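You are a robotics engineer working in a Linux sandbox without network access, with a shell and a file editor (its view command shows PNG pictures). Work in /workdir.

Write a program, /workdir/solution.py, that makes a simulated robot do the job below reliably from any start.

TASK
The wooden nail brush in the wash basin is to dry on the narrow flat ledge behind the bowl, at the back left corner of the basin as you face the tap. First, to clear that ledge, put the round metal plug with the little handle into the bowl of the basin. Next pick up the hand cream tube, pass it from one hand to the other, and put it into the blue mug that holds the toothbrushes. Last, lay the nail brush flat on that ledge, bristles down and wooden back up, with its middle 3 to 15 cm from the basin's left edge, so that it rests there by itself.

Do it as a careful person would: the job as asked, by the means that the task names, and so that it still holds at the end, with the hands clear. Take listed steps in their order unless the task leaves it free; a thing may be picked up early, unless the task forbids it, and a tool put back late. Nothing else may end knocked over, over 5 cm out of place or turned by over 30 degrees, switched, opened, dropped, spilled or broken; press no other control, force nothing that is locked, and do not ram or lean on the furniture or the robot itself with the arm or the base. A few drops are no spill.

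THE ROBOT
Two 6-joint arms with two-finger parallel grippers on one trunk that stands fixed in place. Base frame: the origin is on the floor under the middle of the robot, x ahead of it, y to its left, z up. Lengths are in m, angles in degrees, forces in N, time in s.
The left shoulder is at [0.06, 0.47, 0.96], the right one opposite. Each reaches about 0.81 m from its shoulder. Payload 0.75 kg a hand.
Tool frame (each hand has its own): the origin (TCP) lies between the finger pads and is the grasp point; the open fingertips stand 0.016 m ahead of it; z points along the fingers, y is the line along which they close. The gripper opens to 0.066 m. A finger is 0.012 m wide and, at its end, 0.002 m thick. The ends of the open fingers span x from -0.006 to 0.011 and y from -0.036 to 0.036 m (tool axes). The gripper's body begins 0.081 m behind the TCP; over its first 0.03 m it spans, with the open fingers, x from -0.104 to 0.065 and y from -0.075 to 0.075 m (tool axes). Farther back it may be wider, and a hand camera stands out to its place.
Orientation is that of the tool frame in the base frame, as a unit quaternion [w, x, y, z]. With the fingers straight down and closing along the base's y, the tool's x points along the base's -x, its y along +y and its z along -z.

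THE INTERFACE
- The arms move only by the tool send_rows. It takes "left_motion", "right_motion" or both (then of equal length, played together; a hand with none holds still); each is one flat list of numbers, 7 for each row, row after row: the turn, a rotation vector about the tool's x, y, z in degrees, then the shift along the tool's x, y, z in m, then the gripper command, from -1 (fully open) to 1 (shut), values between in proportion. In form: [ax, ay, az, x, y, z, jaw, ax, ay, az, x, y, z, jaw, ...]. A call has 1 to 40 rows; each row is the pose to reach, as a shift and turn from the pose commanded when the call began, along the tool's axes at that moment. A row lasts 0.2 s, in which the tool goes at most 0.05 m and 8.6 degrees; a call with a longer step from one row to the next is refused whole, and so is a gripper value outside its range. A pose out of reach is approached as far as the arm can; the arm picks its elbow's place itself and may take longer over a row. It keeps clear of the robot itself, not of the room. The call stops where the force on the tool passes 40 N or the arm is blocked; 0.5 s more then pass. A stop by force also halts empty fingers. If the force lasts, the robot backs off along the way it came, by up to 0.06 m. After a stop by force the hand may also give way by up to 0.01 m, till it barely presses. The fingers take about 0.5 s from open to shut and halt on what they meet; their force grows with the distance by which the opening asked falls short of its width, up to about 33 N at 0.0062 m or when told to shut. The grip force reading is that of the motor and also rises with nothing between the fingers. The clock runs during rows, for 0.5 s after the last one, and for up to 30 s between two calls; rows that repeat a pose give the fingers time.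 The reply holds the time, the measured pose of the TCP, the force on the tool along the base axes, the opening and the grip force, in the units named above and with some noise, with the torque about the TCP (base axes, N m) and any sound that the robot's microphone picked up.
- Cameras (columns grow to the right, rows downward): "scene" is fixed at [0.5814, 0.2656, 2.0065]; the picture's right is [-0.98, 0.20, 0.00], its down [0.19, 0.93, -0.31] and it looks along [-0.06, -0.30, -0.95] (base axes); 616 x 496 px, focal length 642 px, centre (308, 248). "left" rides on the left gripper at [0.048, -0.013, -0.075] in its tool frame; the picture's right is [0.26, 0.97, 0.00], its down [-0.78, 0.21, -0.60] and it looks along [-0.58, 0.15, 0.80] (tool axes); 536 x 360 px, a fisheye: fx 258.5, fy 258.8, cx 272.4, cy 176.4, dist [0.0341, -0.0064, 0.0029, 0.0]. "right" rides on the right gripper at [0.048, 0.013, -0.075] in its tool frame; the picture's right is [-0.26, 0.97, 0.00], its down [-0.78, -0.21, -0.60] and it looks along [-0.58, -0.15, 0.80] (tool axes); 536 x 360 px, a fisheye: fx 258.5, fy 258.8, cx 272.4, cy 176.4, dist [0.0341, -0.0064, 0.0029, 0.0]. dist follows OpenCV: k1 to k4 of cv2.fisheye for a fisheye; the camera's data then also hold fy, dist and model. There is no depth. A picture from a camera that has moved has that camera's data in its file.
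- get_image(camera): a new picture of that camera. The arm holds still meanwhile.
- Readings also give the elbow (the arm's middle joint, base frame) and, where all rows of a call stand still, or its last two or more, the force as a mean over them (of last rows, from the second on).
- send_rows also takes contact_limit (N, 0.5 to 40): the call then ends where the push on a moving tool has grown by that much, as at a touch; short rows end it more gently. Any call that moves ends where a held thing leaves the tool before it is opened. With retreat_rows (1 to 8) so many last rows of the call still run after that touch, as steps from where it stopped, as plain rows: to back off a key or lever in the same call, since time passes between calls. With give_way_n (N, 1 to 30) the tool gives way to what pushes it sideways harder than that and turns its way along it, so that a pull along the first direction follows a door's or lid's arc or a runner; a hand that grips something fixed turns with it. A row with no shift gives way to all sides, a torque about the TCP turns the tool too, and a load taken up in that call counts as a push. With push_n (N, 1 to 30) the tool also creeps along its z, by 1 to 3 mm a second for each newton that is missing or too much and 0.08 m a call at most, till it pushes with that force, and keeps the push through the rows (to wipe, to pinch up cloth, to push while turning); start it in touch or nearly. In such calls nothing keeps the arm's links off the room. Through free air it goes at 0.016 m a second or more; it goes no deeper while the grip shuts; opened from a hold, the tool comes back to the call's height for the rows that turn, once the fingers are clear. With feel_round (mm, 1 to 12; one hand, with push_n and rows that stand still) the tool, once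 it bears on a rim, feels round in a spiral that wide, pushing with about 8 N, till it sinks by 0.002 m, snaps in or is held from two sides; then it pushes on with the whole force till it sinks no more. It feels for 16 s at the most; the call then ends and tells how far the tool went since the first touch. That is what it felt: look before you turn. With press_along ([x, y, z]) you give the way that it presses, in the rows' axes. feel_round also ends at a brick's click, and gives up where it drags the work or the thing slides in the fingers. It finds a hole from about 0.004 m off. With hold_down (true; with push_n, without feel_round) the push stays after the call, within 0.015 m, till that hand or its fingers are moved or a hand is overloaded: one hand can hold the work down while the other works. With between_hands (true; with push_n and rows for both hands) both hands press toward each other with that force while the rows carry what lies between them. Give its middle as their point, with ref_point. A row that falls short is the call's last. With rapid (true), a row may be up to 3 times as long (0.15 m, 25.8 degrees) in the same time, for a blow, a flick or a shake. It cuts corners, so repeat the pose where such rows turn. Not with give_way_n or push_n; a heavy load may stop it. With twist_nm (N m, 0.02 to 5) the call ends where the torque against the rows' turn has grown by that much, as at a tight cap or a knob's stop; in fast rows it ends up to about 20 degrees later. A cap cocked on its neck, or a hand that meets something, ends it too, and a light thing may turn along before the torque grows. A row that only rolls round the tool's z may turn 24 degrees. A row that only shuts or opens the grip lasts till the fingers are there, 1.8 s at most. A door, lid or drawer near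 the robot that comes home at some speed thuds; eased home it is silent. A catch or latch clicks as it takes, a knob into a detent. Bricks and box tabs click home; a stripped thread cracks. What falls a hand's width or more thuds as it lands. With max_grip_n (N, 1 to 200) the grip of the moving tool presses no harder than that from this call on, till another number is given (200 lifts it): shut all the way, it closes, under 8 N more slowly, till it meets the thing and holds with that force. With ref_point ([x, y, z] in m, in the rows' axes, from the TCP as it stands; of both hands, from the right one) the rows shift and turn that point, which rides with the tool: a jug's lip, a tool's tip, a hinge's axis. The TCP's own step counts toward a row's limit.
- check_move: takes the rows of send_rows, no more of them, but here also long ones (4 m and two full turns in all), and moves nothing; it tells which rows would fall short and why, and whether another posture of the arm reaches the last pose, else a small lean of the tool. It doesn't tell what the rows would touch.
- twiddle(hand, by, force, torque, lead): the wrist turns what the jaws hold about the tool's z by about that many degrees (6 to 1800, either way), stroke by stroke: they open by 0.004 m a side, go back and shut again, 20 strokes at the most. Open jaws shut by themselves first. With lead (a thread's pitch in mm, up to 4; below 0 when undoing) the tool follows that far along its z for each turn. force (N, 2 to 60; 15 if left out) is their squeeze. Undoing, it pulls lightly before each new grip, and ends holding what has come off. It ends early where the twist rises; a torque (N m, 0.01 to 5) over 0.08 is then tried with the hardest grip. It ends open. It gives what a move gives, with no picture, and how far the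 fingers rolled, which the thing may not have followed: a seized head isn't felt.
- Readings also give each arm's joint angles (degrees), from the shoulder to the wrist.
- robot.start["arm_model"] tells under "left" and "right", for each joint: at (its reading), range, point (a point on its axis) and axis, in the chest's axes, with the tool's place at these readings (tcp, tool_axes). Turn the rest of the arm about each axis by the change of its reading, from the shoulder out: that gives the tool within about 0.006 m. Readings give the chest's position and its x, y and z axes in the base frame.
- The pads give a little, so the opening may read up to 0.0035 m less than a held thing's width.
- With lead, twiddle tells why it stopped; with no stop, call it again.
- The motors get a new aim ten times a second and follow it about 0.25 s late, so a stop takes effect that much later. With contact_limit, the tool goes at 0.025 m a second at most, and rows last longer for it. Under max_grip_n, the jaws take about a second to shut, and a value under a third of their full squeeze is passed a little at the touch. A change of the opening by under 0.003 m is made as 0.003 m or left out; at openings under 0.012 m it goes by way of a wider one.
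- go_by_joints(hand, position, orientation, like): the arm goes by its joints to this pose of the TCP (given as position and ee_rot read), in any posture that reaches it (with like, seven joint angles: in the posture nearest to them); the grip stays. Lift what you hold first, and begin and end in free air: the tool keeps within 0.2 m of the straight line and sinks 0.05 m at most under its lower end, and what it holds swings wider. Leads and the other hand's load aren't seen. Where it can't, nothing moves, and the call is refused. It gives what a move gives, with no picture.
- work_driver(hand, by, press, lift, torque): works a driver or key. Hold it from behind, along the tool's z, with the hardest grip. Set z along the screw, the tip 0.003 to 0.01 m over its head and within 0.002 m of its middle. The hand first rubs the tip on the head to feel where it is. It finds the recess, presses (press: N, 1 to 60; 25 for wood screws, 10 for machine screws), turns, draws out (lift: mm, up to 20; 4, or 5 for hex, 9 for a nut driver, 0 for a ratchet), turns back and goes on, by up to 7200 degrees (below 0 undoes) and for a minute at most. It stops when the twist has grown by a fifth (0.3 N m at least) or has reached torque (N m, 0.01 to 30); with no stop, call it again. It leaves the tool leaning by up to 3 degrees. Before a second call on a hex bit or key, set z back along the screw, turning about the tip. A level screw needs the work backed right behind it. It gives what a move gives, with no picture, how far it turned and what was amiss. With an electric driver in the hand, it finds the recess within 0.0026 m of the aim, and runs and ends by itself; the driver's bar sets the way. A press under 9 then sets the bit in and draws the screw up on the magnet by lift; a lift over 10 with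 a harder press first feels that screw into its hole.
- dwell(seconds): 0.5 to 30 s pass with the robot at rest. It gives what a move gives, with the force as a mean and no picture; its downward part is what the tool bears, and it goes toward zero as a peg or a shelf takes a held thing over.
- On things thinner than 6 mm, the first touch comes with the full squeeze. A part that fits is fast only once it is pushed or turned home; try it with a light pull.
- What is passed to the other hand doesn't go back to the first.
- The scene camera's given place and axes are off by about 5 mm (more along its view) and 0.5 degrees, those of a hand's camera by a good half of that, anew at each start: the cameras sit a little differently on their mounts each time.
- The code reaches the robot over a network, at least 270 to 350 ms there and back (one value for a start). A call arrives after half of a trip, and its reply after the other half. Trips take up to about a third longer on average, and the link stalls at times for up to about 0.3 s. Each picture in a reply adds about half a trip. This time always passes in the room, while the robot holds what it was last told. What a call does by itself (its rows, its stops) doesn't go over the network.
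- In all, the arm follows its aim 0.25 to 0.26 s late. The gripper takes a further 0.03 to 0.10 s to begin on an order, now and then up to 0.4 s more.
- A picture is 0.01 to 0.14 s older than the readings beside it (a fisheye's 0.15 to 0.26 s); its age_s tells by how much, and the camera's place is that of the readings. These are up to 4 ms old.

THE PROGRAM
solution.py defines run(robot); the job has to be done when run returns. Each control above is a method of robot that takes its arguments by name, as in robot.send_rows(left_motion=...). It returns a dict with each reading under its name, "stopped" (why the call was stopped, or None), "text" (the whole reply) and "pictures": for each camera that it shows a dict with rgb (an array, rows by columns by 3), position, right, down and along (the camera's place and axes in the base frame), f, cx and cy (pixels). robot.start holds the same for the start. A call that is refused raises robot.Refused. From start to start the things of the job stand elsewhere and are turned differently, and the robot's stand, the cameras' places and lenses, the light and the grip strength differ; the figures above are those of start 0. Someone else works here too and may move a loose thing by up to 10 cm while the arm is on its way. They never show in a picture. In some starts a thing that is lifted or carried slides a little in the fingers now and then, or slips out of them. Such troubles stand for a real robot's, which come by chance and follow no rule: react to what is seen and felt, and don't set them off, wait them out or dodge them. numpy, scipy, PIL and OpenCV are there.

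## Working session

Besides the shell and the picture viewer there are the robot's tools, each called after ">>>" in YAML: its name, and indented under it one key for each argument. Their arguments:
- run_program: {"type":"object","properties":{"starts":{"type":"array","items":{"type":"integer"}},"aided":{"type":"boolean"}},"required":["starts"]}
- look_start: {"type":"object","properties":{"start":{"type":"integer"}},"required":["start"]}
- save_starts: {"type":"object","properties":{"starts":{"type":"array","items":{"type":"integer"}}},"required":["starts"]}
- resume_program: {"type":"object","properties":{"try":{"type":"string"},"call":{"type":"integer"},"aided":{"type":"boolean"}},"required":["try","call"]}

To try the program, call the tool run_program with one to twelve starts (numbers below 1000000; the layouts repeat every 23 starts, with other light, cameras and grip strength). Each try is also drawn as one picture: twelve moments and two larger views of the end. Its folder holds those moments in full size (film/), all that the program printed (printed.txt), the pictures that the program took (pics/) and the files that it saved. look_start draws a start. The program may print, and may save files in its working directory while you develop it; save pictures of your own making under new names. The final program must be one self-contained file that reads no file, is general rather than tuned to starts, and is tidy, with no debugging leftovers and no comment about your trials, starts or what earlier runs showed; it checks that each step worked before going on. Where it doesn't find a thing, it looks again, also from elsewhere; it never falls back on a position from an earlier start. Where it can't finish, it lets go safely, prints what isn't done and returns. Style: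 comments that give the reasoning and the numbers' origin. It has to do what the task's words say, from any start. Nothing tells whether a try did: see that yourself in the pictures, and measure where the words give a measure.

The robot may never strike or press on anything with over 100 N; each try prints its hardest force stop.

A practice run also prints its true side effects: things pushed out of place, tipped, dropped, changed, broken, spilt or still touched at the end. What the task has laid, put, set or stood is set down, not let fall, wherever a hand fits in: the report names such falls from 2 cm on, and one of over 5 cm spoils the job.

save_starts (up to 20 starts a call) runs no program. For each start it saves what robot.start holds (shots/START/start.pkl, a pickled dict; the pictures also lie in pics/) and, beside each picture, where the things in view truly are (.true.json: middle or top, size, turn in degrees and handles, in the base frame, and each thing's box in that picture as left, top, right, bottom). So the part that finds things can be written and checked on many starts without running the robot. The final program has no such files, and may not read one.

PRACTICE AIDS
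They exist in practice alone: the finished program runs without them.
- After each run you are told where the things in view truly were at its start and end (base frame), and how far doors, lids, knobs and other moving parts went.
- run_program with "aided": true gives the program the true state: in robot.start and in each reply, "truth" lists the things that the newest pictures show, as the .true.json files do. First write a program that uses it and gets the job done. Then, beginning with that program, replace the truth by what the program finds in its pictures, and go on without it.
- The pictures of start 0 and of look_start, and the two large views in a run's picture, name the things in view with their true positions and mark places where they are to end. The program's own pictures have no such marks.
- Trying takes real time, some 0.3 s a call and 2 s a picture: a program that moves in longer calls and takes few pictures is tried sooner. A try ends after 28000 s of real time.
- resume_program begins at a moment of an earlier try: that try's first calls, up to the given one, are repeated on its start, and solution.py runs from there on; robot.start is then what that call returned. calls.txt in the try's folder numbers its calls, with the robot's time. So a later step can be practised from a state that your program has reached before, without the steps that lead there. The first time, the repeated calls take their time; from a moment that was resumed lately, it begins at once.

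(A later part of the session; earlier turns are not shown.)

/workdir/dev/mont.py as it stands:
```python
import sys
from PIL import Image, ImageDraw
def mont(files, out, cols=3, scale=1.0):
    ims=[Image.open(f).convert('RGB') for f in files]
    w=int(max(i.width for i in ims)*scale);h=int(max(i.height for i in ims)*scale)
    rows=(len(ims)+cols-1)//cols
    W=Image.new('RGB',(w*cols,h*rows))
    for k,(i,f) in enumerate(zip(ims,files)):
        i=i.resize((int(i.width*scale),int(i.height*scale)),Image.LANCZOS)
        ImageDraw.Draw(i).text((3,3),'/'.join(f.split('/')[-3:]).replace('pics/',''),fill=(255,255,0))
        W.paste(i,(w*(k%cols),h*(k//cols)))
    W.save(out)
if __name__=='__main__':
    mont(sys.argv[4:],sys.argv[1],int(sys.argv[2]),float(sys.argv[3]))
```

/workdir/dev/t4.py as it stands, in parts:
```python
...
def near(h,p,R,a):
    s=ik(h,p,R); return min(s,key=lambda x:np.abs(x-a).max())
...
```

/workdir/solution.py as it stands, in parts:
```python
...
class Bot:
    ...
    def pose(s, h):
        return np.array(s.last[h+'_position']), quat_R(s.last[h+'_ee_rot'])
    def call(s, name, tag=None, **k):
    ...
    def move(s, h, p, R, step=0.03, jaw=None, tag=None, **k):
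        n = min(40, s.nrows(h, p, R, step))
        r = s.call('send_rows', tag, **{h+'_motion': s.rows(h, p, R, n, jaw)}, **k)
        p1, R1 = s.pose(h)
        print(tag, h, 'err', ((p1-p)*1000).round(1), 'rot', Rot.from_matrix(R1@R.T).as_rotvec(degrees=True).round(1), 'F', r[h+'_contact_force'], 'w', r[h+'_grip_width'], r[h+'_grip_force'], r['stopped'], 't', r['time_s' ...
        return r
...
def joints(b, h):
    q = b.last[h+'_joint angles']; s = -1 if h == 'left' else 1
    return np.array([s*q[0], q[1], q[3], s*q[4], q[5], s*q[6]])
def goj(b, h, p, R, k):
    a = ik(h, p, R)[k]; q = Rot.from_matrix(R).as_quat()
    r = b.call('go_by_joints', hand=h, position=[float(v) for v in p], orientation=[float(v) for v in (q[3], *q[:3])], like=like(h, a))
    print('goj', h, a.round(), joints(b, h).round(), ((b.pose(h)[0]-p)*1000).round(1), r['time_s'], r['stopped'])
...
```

```bash
cd /workdir/dev; mkdir -p old; cp p0_head.py p1_view.py old/; cat > p0_head.py <<'E'
import itertools
from functools import cached_property

import cv2
import numpy as np
from scipy.spatial.transform import Rotation


class Trouble(Exception):
    """A step did not go as it should."""


# ---------------------------------------------------------------- geometry
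# Lengths are in m and angles in degrees. Nearly everything takes whole arrays of cases at once.

UP = np.array([0.0, 0.0, 1.0])


def turn(vector):
    """Rotation matrices for rotation vectors."""
    return Rotation.from_rotvec(np.array(vector, float), degrees=True).as_matrix()


def turn_of(matrix):
    return Rotation.from_matrix(matrix).as_rotvec(degrees=True)


def about_x(angle):
    return turn(np.multiply.outer(angle, [1, 0, 0]))


def about_y(angle):
    return turn(np.multiply.outer(angle, [0, 1, 0]))


def about_z(angle):
    return turn(np.multiply.outer(angle, UP))


def length(vector):
    return np.linalg.norm(vector, axis=-1)


def unit(vector):
    return vector / (length(vector)[..., None] + 1e-12)


def angle_between(a, b):
    return np.degrees(np.arccos(np.clip((unit(a) * unit(b)).sum(-1), -1, 1)))


def heading_of(vector):
    return np.degrees(np.arctan2(vector[..., 1], vector[..., 0]))


def wrap(angle, period=360):
    return (angle + period / 2) % period - period / 2


def shortfall(value, wanted):
    return np.maximum(wanted - value, 0)


def grid(*ranges):
    """All combinations of the ranges, as one column for each."""
    return np.array(list(itertools.product(*ranges)), float).T


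class Pose:
    """A place p and axes R (columns). Poses chain with @; calling one maps points."""

    def __init__(self, p=(0, 0, 0), R=np.eye(3)):
        cases = np.broadcast_shapes(np.shape(p)[:-1], np.shape(R)[:-2])
        self.p = np.broadcast_to(p, cases + (3,)).astype(float)
        self.R = np.broadcast_to(R, cases + (3, 3)).astype(float)
        self.x, self.y, self.z = np.moveaxis(self.R, -1, 0)

    def __matmul__(self, other):
        return Pose(self.at(other.p), self.R @ other.R)

    def __add__(self, shift):
        return Pose(self.p + shift, self.R)

    def __getitem__(self, index):
        return Pose(self.p[index], self.R[index])

    def __call__(self, points):
        return np.asarray(points, float) @ np.swapaxes(self.R, -1, -2) + self.p[..., None, :]

    def at(self, point):
        return self.p + (self.R @ np.asarray(point, float)[..., None])[..., 0]

    def inverse(self):
        back = Pose(R=np.swapaxes(self.R, -1, -2))
        return back + back.at(-self.p)

    def line_to(self, goal, shares):
        swing = turn_of(goal.R @ self.R.T)
        return Pose(self.p + np.outer(shares, goal.p - self.p), turn(np.outer(shares, swing)) @ self.R)


def search(score, start, spread, rounds=18, crowd=150):
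    """Maximise score (rows of numbers -> values) by drawing ever closer round the best fifth."""
    random = np.random.default_rng(0)
    mean, cover = np.array(start, float), np.diag(np.square(np.array(spread, float)))
    best, best_value = mean, score(mean[None])[0]
    floor = cover * 1e-6
    for _ in range(rounds):
        rows = mean + random.standard_normal((crowd, len(mean))) @ np.linalg.cholesky(cover + floor).T
        values = score(rows)
        order = np.argsort(-values)[:crowd // 5]
        if values[order[0]] > best_value:
            best, best_value = rows[order[0]], values[order[0]]
        weights = np.log(len(order) + 1) - np.log(np.arange(1, len(order) + 1))
        weights /= weights.sum()
        steps = rows[order] - mean
        cover = 0.3 * cover + 0.7 * (steps.T * weights) @ steps
        mean = mean + weights @ steps
    return best, best_value
E
cat > p4_arm.py <<'E'


# ---------------------------------------------------------------- arms

# From the arm model: link lengths, the upper arm's bend, and the joints' ranges.
UPPER_ARM, FOREARM, HAND, BEND = 0.3059, 0.3, 0.2, 11.3
LOWEST = np.array([-175, -104, 2, -175, -105, -175])
HIGHEST = np.array([175, 70, 178, 175, 126, 175])
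# Measured on free moves: a joint comes to rest SAG past its aim, give or take PLAY of friction.
SAG = np.array([0, 0.9, 0.3, 0, 0, 0])
PLAY = 0.9 * np.array([0.2, 0.93, 0.53, 0.22, 0.27, 0.2])
STRAIGHT_WRIST = 13  # within this of a straight wrist, rows no longer settle how the wrist rolls
WIDE = 0.066


class Slipped(Trouble):
    """What a hand held has left it."""


def hand_axes(heading, pitch, roll=0):
    """Tool axes with the fingers raised by pitch from straight down, towards heading.

    With no roll the hand's camera hangs underneath; with 180 it rides on top."""
    return about_z(heading) @ about_y(180 - np.asarray(pitch, float)) @ about_z(roll)


class Arm:
    """One arm: its kinematics, its readings and its moves."""

    def __init__(self, robot, name):
        self.robot, self.name = robot, name
        self.side = 1 if name == "left" else -1
        self.shoulder = np.array([0.06, 0.47 * self.side, 0.96])
        # The left arm counts its three rolling joints the other way round.
        self.signs = np.array([-self.side, 1, 1, -self.side, 1, -self.side])
        self.slack = np.zeros(6)  # where each joint's aim lies within its play
        self.jaw = WIDE  # the opening last asked for
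        self.read(robot.start)

    def read(self, reply):
        w, x, y, z = reply[self.name + "_ee_rot"]
        self.tool = Pose(reply[self.name + "_position"], Rotation.from_quat([x, y, z, w]).as_matrix())
        self.angles = self.signs * np.delete(reply[self.name + "_joint angles"], 2)
        self.opening = reply[self.name + "_grip_width"]

    def links(self, angles):
        """The poses of the shoulder, elbow, forearm, wrist and tool."""
        waist, shoulder, elbow, forearm, wrist, roll = np.moveaxis(angles, -1, 0)
        chain = [Pose(self.shoulder, about_z(waist) @ about_y(shoulder + BEND))]
        for reach, axes in ((UPPER_ARM, about_y(elbow - BEND)), (0, about_z(forearm)),
                            (FOREARM, about_y(wrist)), (HAND, about_z(roll))):
            chain.append(chain[-1] @ Pose(reach * UP, axes))
        return chain

    def forward(self, angles):
        return self.links(angles)[-1]

    def posture(self, tool, bent):
        """The joint angles for a tool pose, with the wrist bent to one side (+1) or the other (-1)."""
        wrist = tool.p - HAND * tool.z - self.shoulder
        span = np.clip(length(wrist), 0.1, UPPER_ARM + FOREARM)
        rise = angle_between(wrist, UP)
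        upper, lower = (np.degrees(np.arccos(np.clip((a * a + span ** 2 - b * b) / (2 * a * span), -1, 1)))
                        for a, b in ((UPPER_ARM, FOREARM), (FOREARM, UPPER_ARM)))
        rest = np.swapaxes(about_z(heading_of(wrist)) @ about_y(rise + lower), -1, -2) @ tool.R
        return np.stack([heading_of(wrist), rise - upper - BEND, upper + lower + BEND,
                         heading_of(bent * rest[..., 2]), bent * angle_between(rest[..., 2], UP),
                         heading_of(bent * rest[..., 2, :] * [-1, 1, 0])], -1)

    def nearest_posture(self, tool, angles):
        both = [self.posture(tool, bent) for bent in (1, -1)]
        return min(both, key=lambda posture: np.abs(posture - angles).sum())

    @staticmethod
    def strain(angles):
        """Zero for an easy posture, above 1 for one to avoid.

        A stretched elbow reads its own friction as a push of nearly 40 N, which stops the arm."""
        margin = np.minimum(angles - LOWEST, HIGHEST - angles).min(-1)
        return ((shortfall(margin, 25) / 17) ** 2 + (shortfall(angles[..., 2], 56) / 16) ** 2
                + (shortfall(np.abs(angles[..., 4]), 2 * STRAIGHT_WRIST) / STRAIGHT_WRIST) ** 2)

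    def call(self, control, **arguments):
        reply = getattr(self.robot, control)(**arguments)
        self.read(reply)
        if reply["stopped"]:
            self.slack = np.zeros(6)
            raise Trouble(f"the {self.name} arm was stopped: {reply['stopped']}")

    def send(self, rows, **options):
        flat = [float(value) for row in rows for value in (*row, 1 - 2 * self.jaw / WIDE)]
        self.call("send_rows", **{self.name + "_motion": flat}, **options)

    def grip(self, opening):
        self.jaw = float(np.clip(opening, 0, WIDE))
        self.send(np.zeros((4, 6)))

    def play_rows(self, postures):
        """Pass through postures, the first being the present one, a row for each.

        Friction makes a joint that reverses stand still for twice its play, nearly 3 cm at the
        tool, so each aim leads its joint by the play in the way that it is going."""
        aims = [postures[0] - SAG + self.slack]
        for before, after in zip(postures, postures[1:]):
            self.slack = np.clip(self.slack + 12 * (after - before), -PLAY, PLAY)
            if len(aims) == 1:
                aims.append(before - SAG + self.slack)
            aims.append(after - SAG + self.slack)
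        aims = self.forward(np.array(aims))
        for first in range(0, len(aims.p) - 1, 40):
            steps = aims[first].inverse() @ aims[first + 1:first + 41]
            self.send(np.c_[turn_of(steps.R), steps.p])

    def line(self, goal, pace):
        """The postures along a straight move of the tool, pace apart."""
        rows = max(length(goal.p - self.tool.p) / pace, length(turn_of(goal.R @ self.tool.R.T)) / 4, 1)
        way = self.tool.line_to(goal, np.linspace(0, 1, int(np.ceil(rows)) + 1))
        postures = [self.angles]
        for tool in way:
            postures.append(self.nearest_posture(tool, postures[-1]))
        return np.array(postures[1:])

    def move(self, goal, pace=0.015, within=None):
        """Go straight to goal; with within, make up what is missing till it is that near."""
        for _ in range(3):
            self.play_rows(self.line(goal, pace))
            if within is None or length(goal.p - self.tool.p) < within:
                break

    def swing(self, corners):
        """Go by the joints through the postures in corners."""
        postures = [self.nearest_posture(self.tool, self.angles)]
        for corner in corners:
            dense = self.forward(np.linspace(postures[-1], corner, 21))
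            rows = max(length(np.diff(dense.p, axis=0)).sum() / 0.02, np.abs(corner - postures[-1]).sum() / 7, 1)
            postures.extend(np.linspace(postures[-1], corner, int(np.ceil(rows)) + 1)[1:])
        run = postures[:1]
        for before, posture in zip(postures, postures[1:]):
            if abs(posture[4]) < STRAIGHT_WRIST and posture is not postures[-1]:
                continue
            if abs(before[4]) >= STRAIGHT_WRIST:
                run.append(posture)
            else:
                self.play_rows(run)
                self.cross_wrist(posture)
                run = [posture]
        self.play_rows(run)

    def cross_wrist(self, posture):
        """Rows cannot lead through the straight wrist, so the arm takes that bit by its joints."""
        self.slack = np.clip(12 * (posture - self.angles), -PLAY, PLAY)
        aim = self.forward(posture - SAG + self.slack)
        x, y, z, w = Rotation.from_matrix(aim.R).as_quat().tolist()
        self.call("go_by_joints", hand=self.name, position=aim.p.tolist(), orientation=[w, x, y, z],
                  like=np.insert(self.signs * posture, 2, 0).tolist())
E
cat > devlog.py <<'E'


# ---- dev only
import pickle as _pickle
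class Logged:
    def __init__(s, robot):
        s._r = robot; s.start = robot.start; s.Refused = robot.Refused; s.log = [('start', robot.start)]; s.tag = ''; s.T = {}; s.note(robot.start)
    def note(s, r):
        t = r.get('truth') or []
        if isinstance(t, dict): t = t.get('things', t)
        tb = [x for x in t if x['name'] == 'toothbrush']
        for x in t: s.T[x['name']] = x
        if tb: s.T['toothbrushes'] = tb
    def __getattr__(s, n):
        def f(**k):
            r = getattr(s._r, n)(**k); r['args'] = (n, k); s.log.append((s.tag or n, r)); s.note(r); return r
        return f
    def save(s):
        _pickle.dump(s.log, open('log.pkl', 'wb'))
E
cat > x1.py <<'E'
def run(robot):
    robot = Logged(robot)
    np.set_printoptions(precision=4, suppress=True, linewidth=200)
    def show(tag, cam='scene'):
        robot.tag = tag; robot.get_image(camera=cam); T = robot.T; t = T['cream tube']
        print(tag, r.tool.p, 'tube', t['centre'], t['tilt'], t['yaw'], t['foot_top_z'][0], 'tb', [(x['centre'], x['yaw'], x['tilt']) for x in T.get('toothbrushes', [])], 'mug', T['toothbrush mug']['centre'][:2])
    try:
        r = Arm(robot, 'right'); r.jaw = 0
        m = np.array([0.686, -0.272, 1.045])
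        R = hand_axes(-5, 68, 180)
        g = Pose(m - [0.12, 0, 0], R)
        a = [r.posture(g, b) for b in (1, -1)]; print(r.angles, a)
        r.swing([a[1]]); print(r.angles, r.tool.p - g.p); show('stand', 'right')
        r.move(Pose(m, R)); print(r.angles, r.tool.p - m); show('over', 'right'); show('over')
    finally:
        robot.save()
E
cat p0_head.py p4_arm.py devlog.py x1.py > ../solution.py
```

```text
(no output)
```

>>> resume_program:
  try: "004_start7"
  call: 71
  aided: true

```text
start 7: the program ran to its end; ended at 102 s after 7 calls; force stops 0; side effects: basin cream is still touched; picture: runs/006_start7/film.png
truly, at the start (base frame, m): plug middle [0.663, 0.189, 0.824], turned 98.0 degrees; wash basin top [0.467, -0.057, 0.706], turned -90.0 degrees; cream tube middle [0.687, 0.121, 0.874], turned 16.0 degrees; toothbrush mug middle [0.686, -0.272, 0.865], turned -90.0 degrees; nail brush middle [0.46, 0.03, 0.723], turned -90.0 degrees; basin ledge top [0.682, 0.153, 0.812], turned -90.0 degrees; basin tap middle [0.663, -0.057, 0.925], turned to -0.0 degrees (shut 0.0, open 28.0)
truly, at the end (base frame, m): plug middle [0.485, -0.075, 0.718], turned 83.0 degrees; wash basin top [0.467, -0.057, 0.706], turned -90.0 degrees; cream tube middle [0.678, -0.271, 1.004], turned 177.0 degrees; toothbrush mug middle [0.686, -0.272, 0.865], turned -90.0 degrees; nail brush middle [0.46, 0.03, 0.723], turned -90.0 degrees; basin ledge top [0.682, 0.153, 0.812], turned -90.0 degrees; toothbrush middle [0.692, -0.286, 0.9], turned -90.0 degrees; toothbrush middle [0.68, -0.286, 0.899], turned -90.0 degrees; basin tap middle [0.663, -0.057, 0.925], turned to -0.0 degrees (shut 0.0, open 28.0); sea breeze hand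 soap pump middle [0.682, 0.031, 0.974], slid to -0.0 (shut 0.0, open 0.012); hand towel loop middle [0.703, 0.326, 1.033], turned -90.0 degrees; soap dispenser middle [0.688, 0.031, 0.879], turned -90.0 degrees; extractor fan switch middle [0.729, 0.403, 1.14], turned to -0.0 degrees (shut 0.0, open 7.0)
truly, parts that move: basin tap turns from 0 (shut) to 28 (open) degrees: -0 at the start, -0 to -0 on the way, -0 at the end; sea breeze hand soap pump slides from 0 (shut) to 12 (open) mm: -0 at the start, -0 to -0 on the way, -0 at the end; extractor fan switch turns from 0 (shut) to 7 (open) degrees: -0 at the start, -0 to -0 on the way, -0 at the end
[35.1 53.5 36.3 64.8 90.8 89.8] [array([ 33.6879,  10.394 , 104.086 , -85.9496,  35.5219, -78.2738]), array([ 33.6879,  10.394 , 104.086 ,  94.0504, -35.5219, 101.7262])]
[ 33.5  10.6 104.4  94.5 -35.  101.5] [-0.0007 -0.001  -0.0056]
stand [ 0.5653 -0.273   1.0394] tube [0.557, -0.273, 0.999] 1 177.0 0.936 tb [([0.68, -0.286, 0.899], -90.0, 63), ([0.692, -0.286, 0.9], -90.0, 63)] mug [0.686, -0.272]
[ 26.   29.4  74.2 110.  -30.8  79.5] [-0.0005  0.0007  0.0015]
over [ 0.6855 -0.2713  1.0465] tube [0.678, -0.271, 1.004] 0 177.0 0.941 tb [([0.692, -0.286, 0.9], -90.0, 63), ([0.68, -0.286, 0.899], -90.0, 63)] mug [0.686, -0.272]
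over [ 0.6855 -0.2713  1.0465] tube [0.678, -0.271, 1.004] 0 177.0 0.942 tb [([0.692, -0.286, 0.9], -90.0, 63), ([0.68, -0.286, 0.899], -90.0, 63)] mug [0.686, -0.272]
```

```bash
cd /workdir; cat runs/006_start7/calls.txt | tail -8; ls runs/006_start7/pics runs/006_start7/film; python dev/mont.py /tmp/a.png 3 1.0 $(ls runs/006_start7/pics/*.png | tail -3)
```

```text
71 88.0 s send_rows
72 93.9 s send_rows
73 95.5 s go_by_joints
74 97.9 s send_rows
75 98.2 s get_image
76 101.2 s send_rows
77 101.5 s get_image
78 102.0 s get_image
runs/006_start7/film:
00_0s.png
01_14s.png
02_20s.png
03_33s.png
04_44s.png
05_50s.png
06_65s.png
07_71s.png
08_82s.png
09_94s.png
10_101s.png
11_102s.png

runs/006_start7/pics:
091_right.json
091_right.png
094_right.json
094_right.png
095_scene.json
095_scene.png
```

View /tmp/a.png

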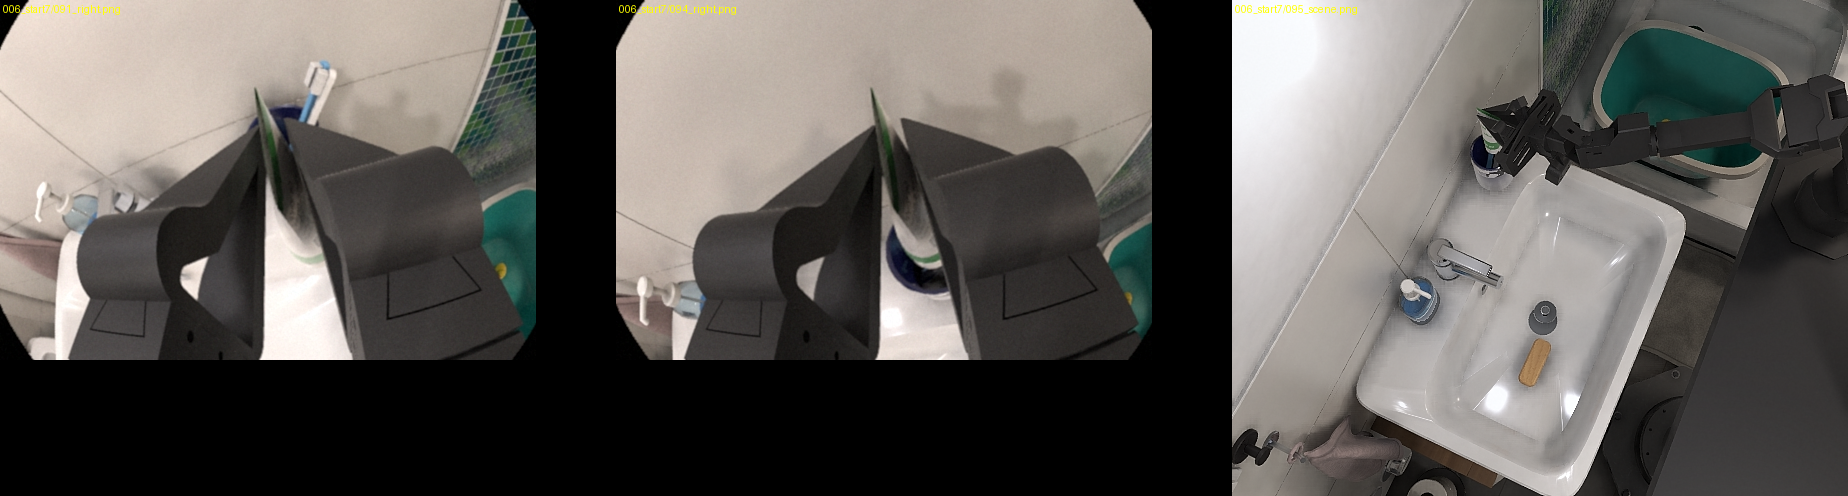

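```bash
cd /workdir/dev; cat > x2.py <<'E'
def run(robot):
    robot = Logged(robot)
    np.set_printoptions(precision=3, suppress=True, linewidth=200)
    M = np.array([0.686, -0.272, 0.0])
    def show(tag, cam='right'):
        robot.tag = tag; robot.get_image(camera=cam); T = robot.T; t = T['cream tube']
        mm = lambda p: ((np.array(p) - M) * 1000).round().astype(int).tolist()
        print(tag, mm(r.tool.p), 'tube', mm(t['centre']), t['tilt'], t['yaw'], t['foot_top_z'][0], 'tb', [(mm(x['centre']), x['yaw'], x['tilt']) for x in T.get('toothbrushes', [])], 'mug', mm(T['toothbrush mug']['centre']), T['toothbrush mug']['tilt'])
    try:
        r = Arm(robot, 'right'); r.jaw = 0
        R = hand_axes(-5, 68, 180)
        off = np.array([0.0075, -0.001, 0])
        for d in DS:
            r.move(Pose(M + off + [*d, 1.035], R), within=0.002); show('over')
            for z in (1.0, 0.98, 0.96, 0.94, 0.926):
                r.move(Pose(M + off + [*d, z], R), pace=0.004); show(f'in{z}')
            show('end', 'scene')
        r.grip(0.03); show('rel')
        r.move(r.tool + [-0.08, 0, 0.05]); show('out'); show('out', 'scene')
    finally:
        robot.save()
DS = [(0.0, 0.010)]
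E
cat p0_head.py p4_arm.py devlog.py x2.py > ../solution.py
```

```text
(no output)
```

>>> resume_program:
  try: "006_start7"
  call: 78
  aided: true

```text
start 7: the program ran to its end; ended at 128 s after 20 calls; force stops 0; side effects: none; picture: runs/007_start7/film.png
truly, at the start (base frame, m): plug middle [0.663, 0.189, 0.824], turned 98.0 degrees; wash basin top [0.467, -0.057, 0.706], turned -90.0 degrees; cream tube middle [0.687, 0.121, 0.874], turned 16.0 degrees; toothbrush mug middle [0.686, -0.272, 0.865], turned -90.0 degrees; nail brush middle [0.46, 0.03, 0.723], turned -90.0 degrees; basin ledge top [0.682, 0.153, 0.812], turned -90.0 degrees; basin tap middle [0.663, -0.057, 0.925], turned to -0.0 degrees (shut 0.0, open 28.0)
truly, at the end (base frame, m): plug middle [0.485, -0.075, 0.718], turned 83.0 degrees; wash basin top [0.467, -0.057, 0.706], turned -90.0 degrees; cream tube middle [0.686, -0.258, 0.878], turned 176.0 degrees; toothbrush mug middle [0.685, -0.275, 0.865], turned -91.0 degrees; nail brush middle [0.46, 0.03, 0.723], turned -90.0 degrees; basin ledge top [0.682, 0.153, 0.812], turned -90.0 degrees; toothbrush middle [0.678, -0.294, 0.903], turned -70.0 degrees; toothbrush middle [0.697, -0.294, 0.905], turned -84.0 degrees; basin tap middle [0.663, -0.057, 0.925], turned to -0.0 degrees (shut 0.0, open 28.0); sea breeze hand soap pump middle [0.682, 0.031, 0.974], slid to -0.0 (shut 0.0, open 0.012); soap dispenser middle [0.688, 0.031, 0.879], turned -90.0 degrees; hand towel loop middle [0.703, 0.326, 1.033], turned -90.0 degrees; extractor fan switch middle [0.729, 0.403, 1.14], turned to -0.0 degrees (shut 0.0, open 7.0)
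truly, parts that move: basin tap turns from 0 (shut) to 28 (open) degrees: -0 at the start, -0 to -0 on the way, -0 at the end; sea breeze hand soap pump slides from 0 (shut) to 12 (open) mm: -0 at the start, -0 to -0 on the way, -0 at the end; extractor fan switch turns from 0 (shut) to 7 (open) degrees: -0 at the start, -0 to -0 on the way, -0 at the end
over [7, 7, 1036] tube [-1, 7, 993] 0 177.0 0.931 tb [([6, -14, 900], -90.0, 63), ([-6, -14, 899], -90.0, 63)] mug [0, 0, 865] 0
in1.0 [6, 11, 1009] tube [-1, 12, 967] 1 177.0 0.904 tb [([6, -14, 900], -90.0, 63), ([-6, -14, 899], -90.0, 63)] mug [0, 0, 865] 0
in0.98 [8, 10, 980] tube [1, 11, 938] 1 177.0 0.875 tb [([6, -14, 900], -90.0, 63), ([-6, -14, 899], -91.0, 63)] mug [0, 0, 865] 0
in0.96 [7, 11, 962] tube [0, 14, 921] 2 176.0 0.857 tb [([6, -18, 900], -90.0, 64), ([-7, -18, 900], -90.0, 64)] mug [0, -3, 865] 0
in0.94 [8, 4, 938] tube [1, 7, 896] 2 176.0 0.833 tb [([11, -22, 905], -84.0, 75), ([-7, -22, 903], -72.0, 73)] mug [-1, -3, 865] 0
in0.926 [7, 8, 924] tube [0, 11, 883] 2 176.0 0.82 tb [([11, -22, 905], -84.0, 76), ([-8, -22, 903], -69.0, 74)] mug [-1, -3, 865] 0
end [7, 8, 924] tube [0, 11, 883] 2 176.0 0.82 tb [([11, -22, 905], -84.0, 76), ([-8, -22, 903], -69.0, 74)] mug [-1, -3, 865] 0
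rel [7, 8, 924] tube [0, 14, 878] 0 176.0 0.816 tb [([11, -22, 905], -84.0, 76), ([-8, -22, 903], -69.0, 74)] mug [-1, -3, 865] 0
out [-71, 10, 971] tube [0, 14, 878] 0 176.0 0.816 tb [([-8, -22, 903], -70.0, 74), ([11, -22, 905], -84.0, 75)] mug [-1, -3, 865] 0
out [-71, 10, 971] tube [0, 14, 878] 0 176.0 0.816 tb [([-8, -22, 903], -70.0, 74), ([11, -22, 905], -84.0, 75)] mug [-1, -3, 865] 0
```

```bash
cd /workdir/dev; sed -i 's/^DS = .*/DS = [(0.0, -0.003)]/; s/for z in (1.0, 0.98, 0.96, 0.94, 0.926)/for z in (0.97, 0.926)/; s/show(.end., .scene.)/pass/; s/; show(.out., .scene.)//; s/; show(.rel.)//' x2.py; cat p0_head.py p4_arm.py devlog.py x2.py > ../solution.py
```

```text
(no output)
```

>>> resume_program:
  try: "006_start7"
  call: 78
  aided: true

```text
start 7: the program ran to its end; ended at 121 s after 11 calls; force stops 0; side effects: none; picture: runs/008_start7/film.png
truly, at the start (base frame, m): plug middle [0.663, 0.189, 0.824], turned 98.0 degrees; wash basin top [0.467, -0.057, 0.706], turned -90.0 degrees; cream tube middle [0.687, 0.121, 0.874], turned 16.0 degrees; toothbrush mug middle [0.686, -0.272, 0.865], turned -90.0 degrees; nail brush middle [0.46, 0.03, 0.723], turned -90.0 degrees; basin ledge top [0.682, 0.153, 0.812], turned -90.0 degrees; basin tap middle [0.663, -0.057, 0.925], turned to -0.0 degrees (shut 0.0, open 28.0)
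truly, at the end (base frame, m): plug middle [0.485, -0.075, 0.718], turned 83.0 degrees; wash basin top [0.467, -0.057, 0.706], turned -90.0 degrees; cream tube middle [0.686, -0.28, 0.878], turned 176.0 degrees; toothbrush mug middle [0.683, -0.285, 0.865], turned -87.0 degrees; nail brush middle [0.46, 0.03, 0.723], turned -90.0 degrees; basin ledge top [0.682, 0.153, 0.812], turned -90.0 degrees; toothbrush middle [0.677, -0.304, 0.901], turned -60.0 degrees; toothbrush middle [0.697, -0.304, 0.906], turned -70.0 degrees; basin tap middle [0.663, -0.057, 0.925], turned to -0.0 degrees (shut 0.0, open 28.0); sea breeze hand soap pump middle [0.682, 0.031, 0.974], slid to -0.0 (shut 0.0, open 0.012); soap dispenser middle [0.688, 0.031, 0.879], turned -90.0 degrees; hand towel loop middle [0.703, 0.326, 1.033], turned -90.0 degrees; extractor fan switch middle [0.729, 0.403, 1.14], turned to -0.0 degrees (shut 0.0, open 7.0); basin light switch middle [0.729, 0.474, 1.14], turned to 7.0 degrees (shut 0.0, open 7.0)
truly, parts that move: basin tap turns from 0 (shut) to 28 (open) degrees: -0 at the start, -0 to -0 on the way, -0 at the end; sea breeze hand soap pump slides from 0 (shut) to 12 (open) mm: -0 at the start, -0 to -0 on the way, -0 at the end; extractor fan switch turns from 0 (shut) to 7 (open) degrees: -0 at the start, -0 to -0 on the way, -0 at the end; basin light switch turns from 0 (shut) to 7 (open) degrees: 7 at the start, 7 to 7 on the way, 7 at the end
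over [7, -4, 1035] tube [-1, -4, 993] 0 177.0 0.931 tb [([6, -14, 900], -90.0, 63), ([-6, -14, 899], -90.0, 63)] mug [0, 0, 865] 0
in0.97 [7, 1, 982] tube [1, 4, 940] 4 176.0 0.876 tb [([6, -17, 900], -91.0, 64), ([-6, -15, 899], -92.0, 62)] mug [0, -2, 865] 0
in0.926 [8, -10, 924] tube [2, -7, 883] 3 175.0 0.819 tb [([12, -26, 906], -80.0, 83), ([-14, -22, 903], -71.0, 73)] mug [0, -5, 865] 0
out [-71, -10, 969] tube [0, -8, 878] 0 176.0 0.816 tb [([-9, -32, 901], -60.0, 72), ([11, -32, 906], -70.0, 83)] mug [-3, -13, 865] 0
```

```bash
cd /workdir/dev; sed -i 's/^DS = .*/DS = [(-0.013, 0.010)]/' x2.py; cat p0_head.py p4_arm.py devlog.py x2.py > ../solution.py
```

```text
(no output)
```

>>> resume_program:
  try: "006_start7"
  call: 78
  aided: true

```text
start 7: the program ran to its end; ended at 121 s after 11 calls; force stops 0; side effects: none; picture: runs/009_start7/film.png
truly, at the start (base frame, m): plug middle [0.663, 0.189, 0.824], turned 98.0 degrees; wash basin top [0.467, -0.057, 0.706], turned -90.0 degrees; cream tube middle [0.687, 0.121, 0.874], turned 16.0 degrees; toothbrush mug middle [0.686, -0.272, 0.865], turned -90.0 degrees; nail brush middle [0.46, 0.03, 0.723], turned -90.0 degrees; basin ledge top [0.682, 0.153, 0.812], turned -90.0 degrees; basin tap middle [0.663, -0.057, 0.925], turned to -0.0 degrees (shut 0.0, open 28.0)
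truly, at the end (base frame, m): plug middle [0.485, -0.075, 0.718], turned 83.0 degrees; wash basin top [0.467, -0.057, 0.706], turned -90.0 degrees; cream tube middle [0.674, -0.263, 0.878], turned -175.0 degrees; toothbrush mug middle [0.686, -0.272, 0.865], turned -90.0 degrees; nail brush middle [0.46, 0.03, 0.723], turned -90.0 degrees; basin ledge top [0.682, 0.153, 0.812], turned -90.0 degrees; toothbrush middle [0.688, -0.294, 0.905], turned -95.0 degrees; toothbrush middle [0.698, -0.284, 0.9], turned -84.0 degrees; basin tap middle [0.663, -0.057, 0.925], turned to -0.0 degrees (shut 0.0, open 28.0); sea breeze hand soap pump middle [0.682, 0.031, 0.974], slid to -0.0 (shut 0.0, open 0.012); soap dispenser middle [0.688, 0.031, 0.879], turned -90.0 degrees; hand towel loop middle [0.703, 0.326, 1.033], turned -90.0 degrees; extractor fan switch middle [0.729, 0.403, 1.14], turned to -0.0 degrees (shut 0.0, open 7.0); basin light switch middle [0.729, 0.474, 1.14], turned to 7.0 degrees (shut 0.0, open 7.0)
truly, parts that move: basin tap turns from 0 (shut) to 28 (open) degrees: -0 at the start, -0 to -0 on the way, -0 at the end; sea breeze hand soap pump slides from 0 (shut) to 12 (open) mm: -0 at the start, -0 to -0 on the way, -0 at the end; extractor fan switch turns from 0 (shut) to 7 (open) degrees: -0 at the start, -0 to -0 on the way, -0 at the end; basin light switch turns from 0 (shut) to 7 (open) degrees: 7 at the start, 7 to 7 on the way, 7 at the end
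over [-6, 8, 1035] tube [-13, 8, 993] 0 176.0 0.93 tb [([-6, -14, 899], -90.0, 63), ([6, -14, 900], -90.0, 63)] mug [0, 0, 865] 0
in0.97 [-6, 11, 980] tube [-12, 13, 938] 2 177.0 0.875 tb [([-5, -14, 899], -90.0, 63), ([6, -14, 900], -90.0, 63)] mug [0, 0, 865] 0
in0.926 [-5, 6, 925] tube [-12, 7, 884] 0 177.0 0.821 tb [([2, -22, 905], -95.0, 77), ([12, -11, 899], -84.0, 62)] mug [0, 0, 865] 0
out [-85, 7, 971] tube [-12, 9, 878] 0 -175.0 0.816 tb [([2, -22, 905], -95.0, 77), ([12, -12, 900], -84.0, 63)] mug [0, 0, 865] 0
```

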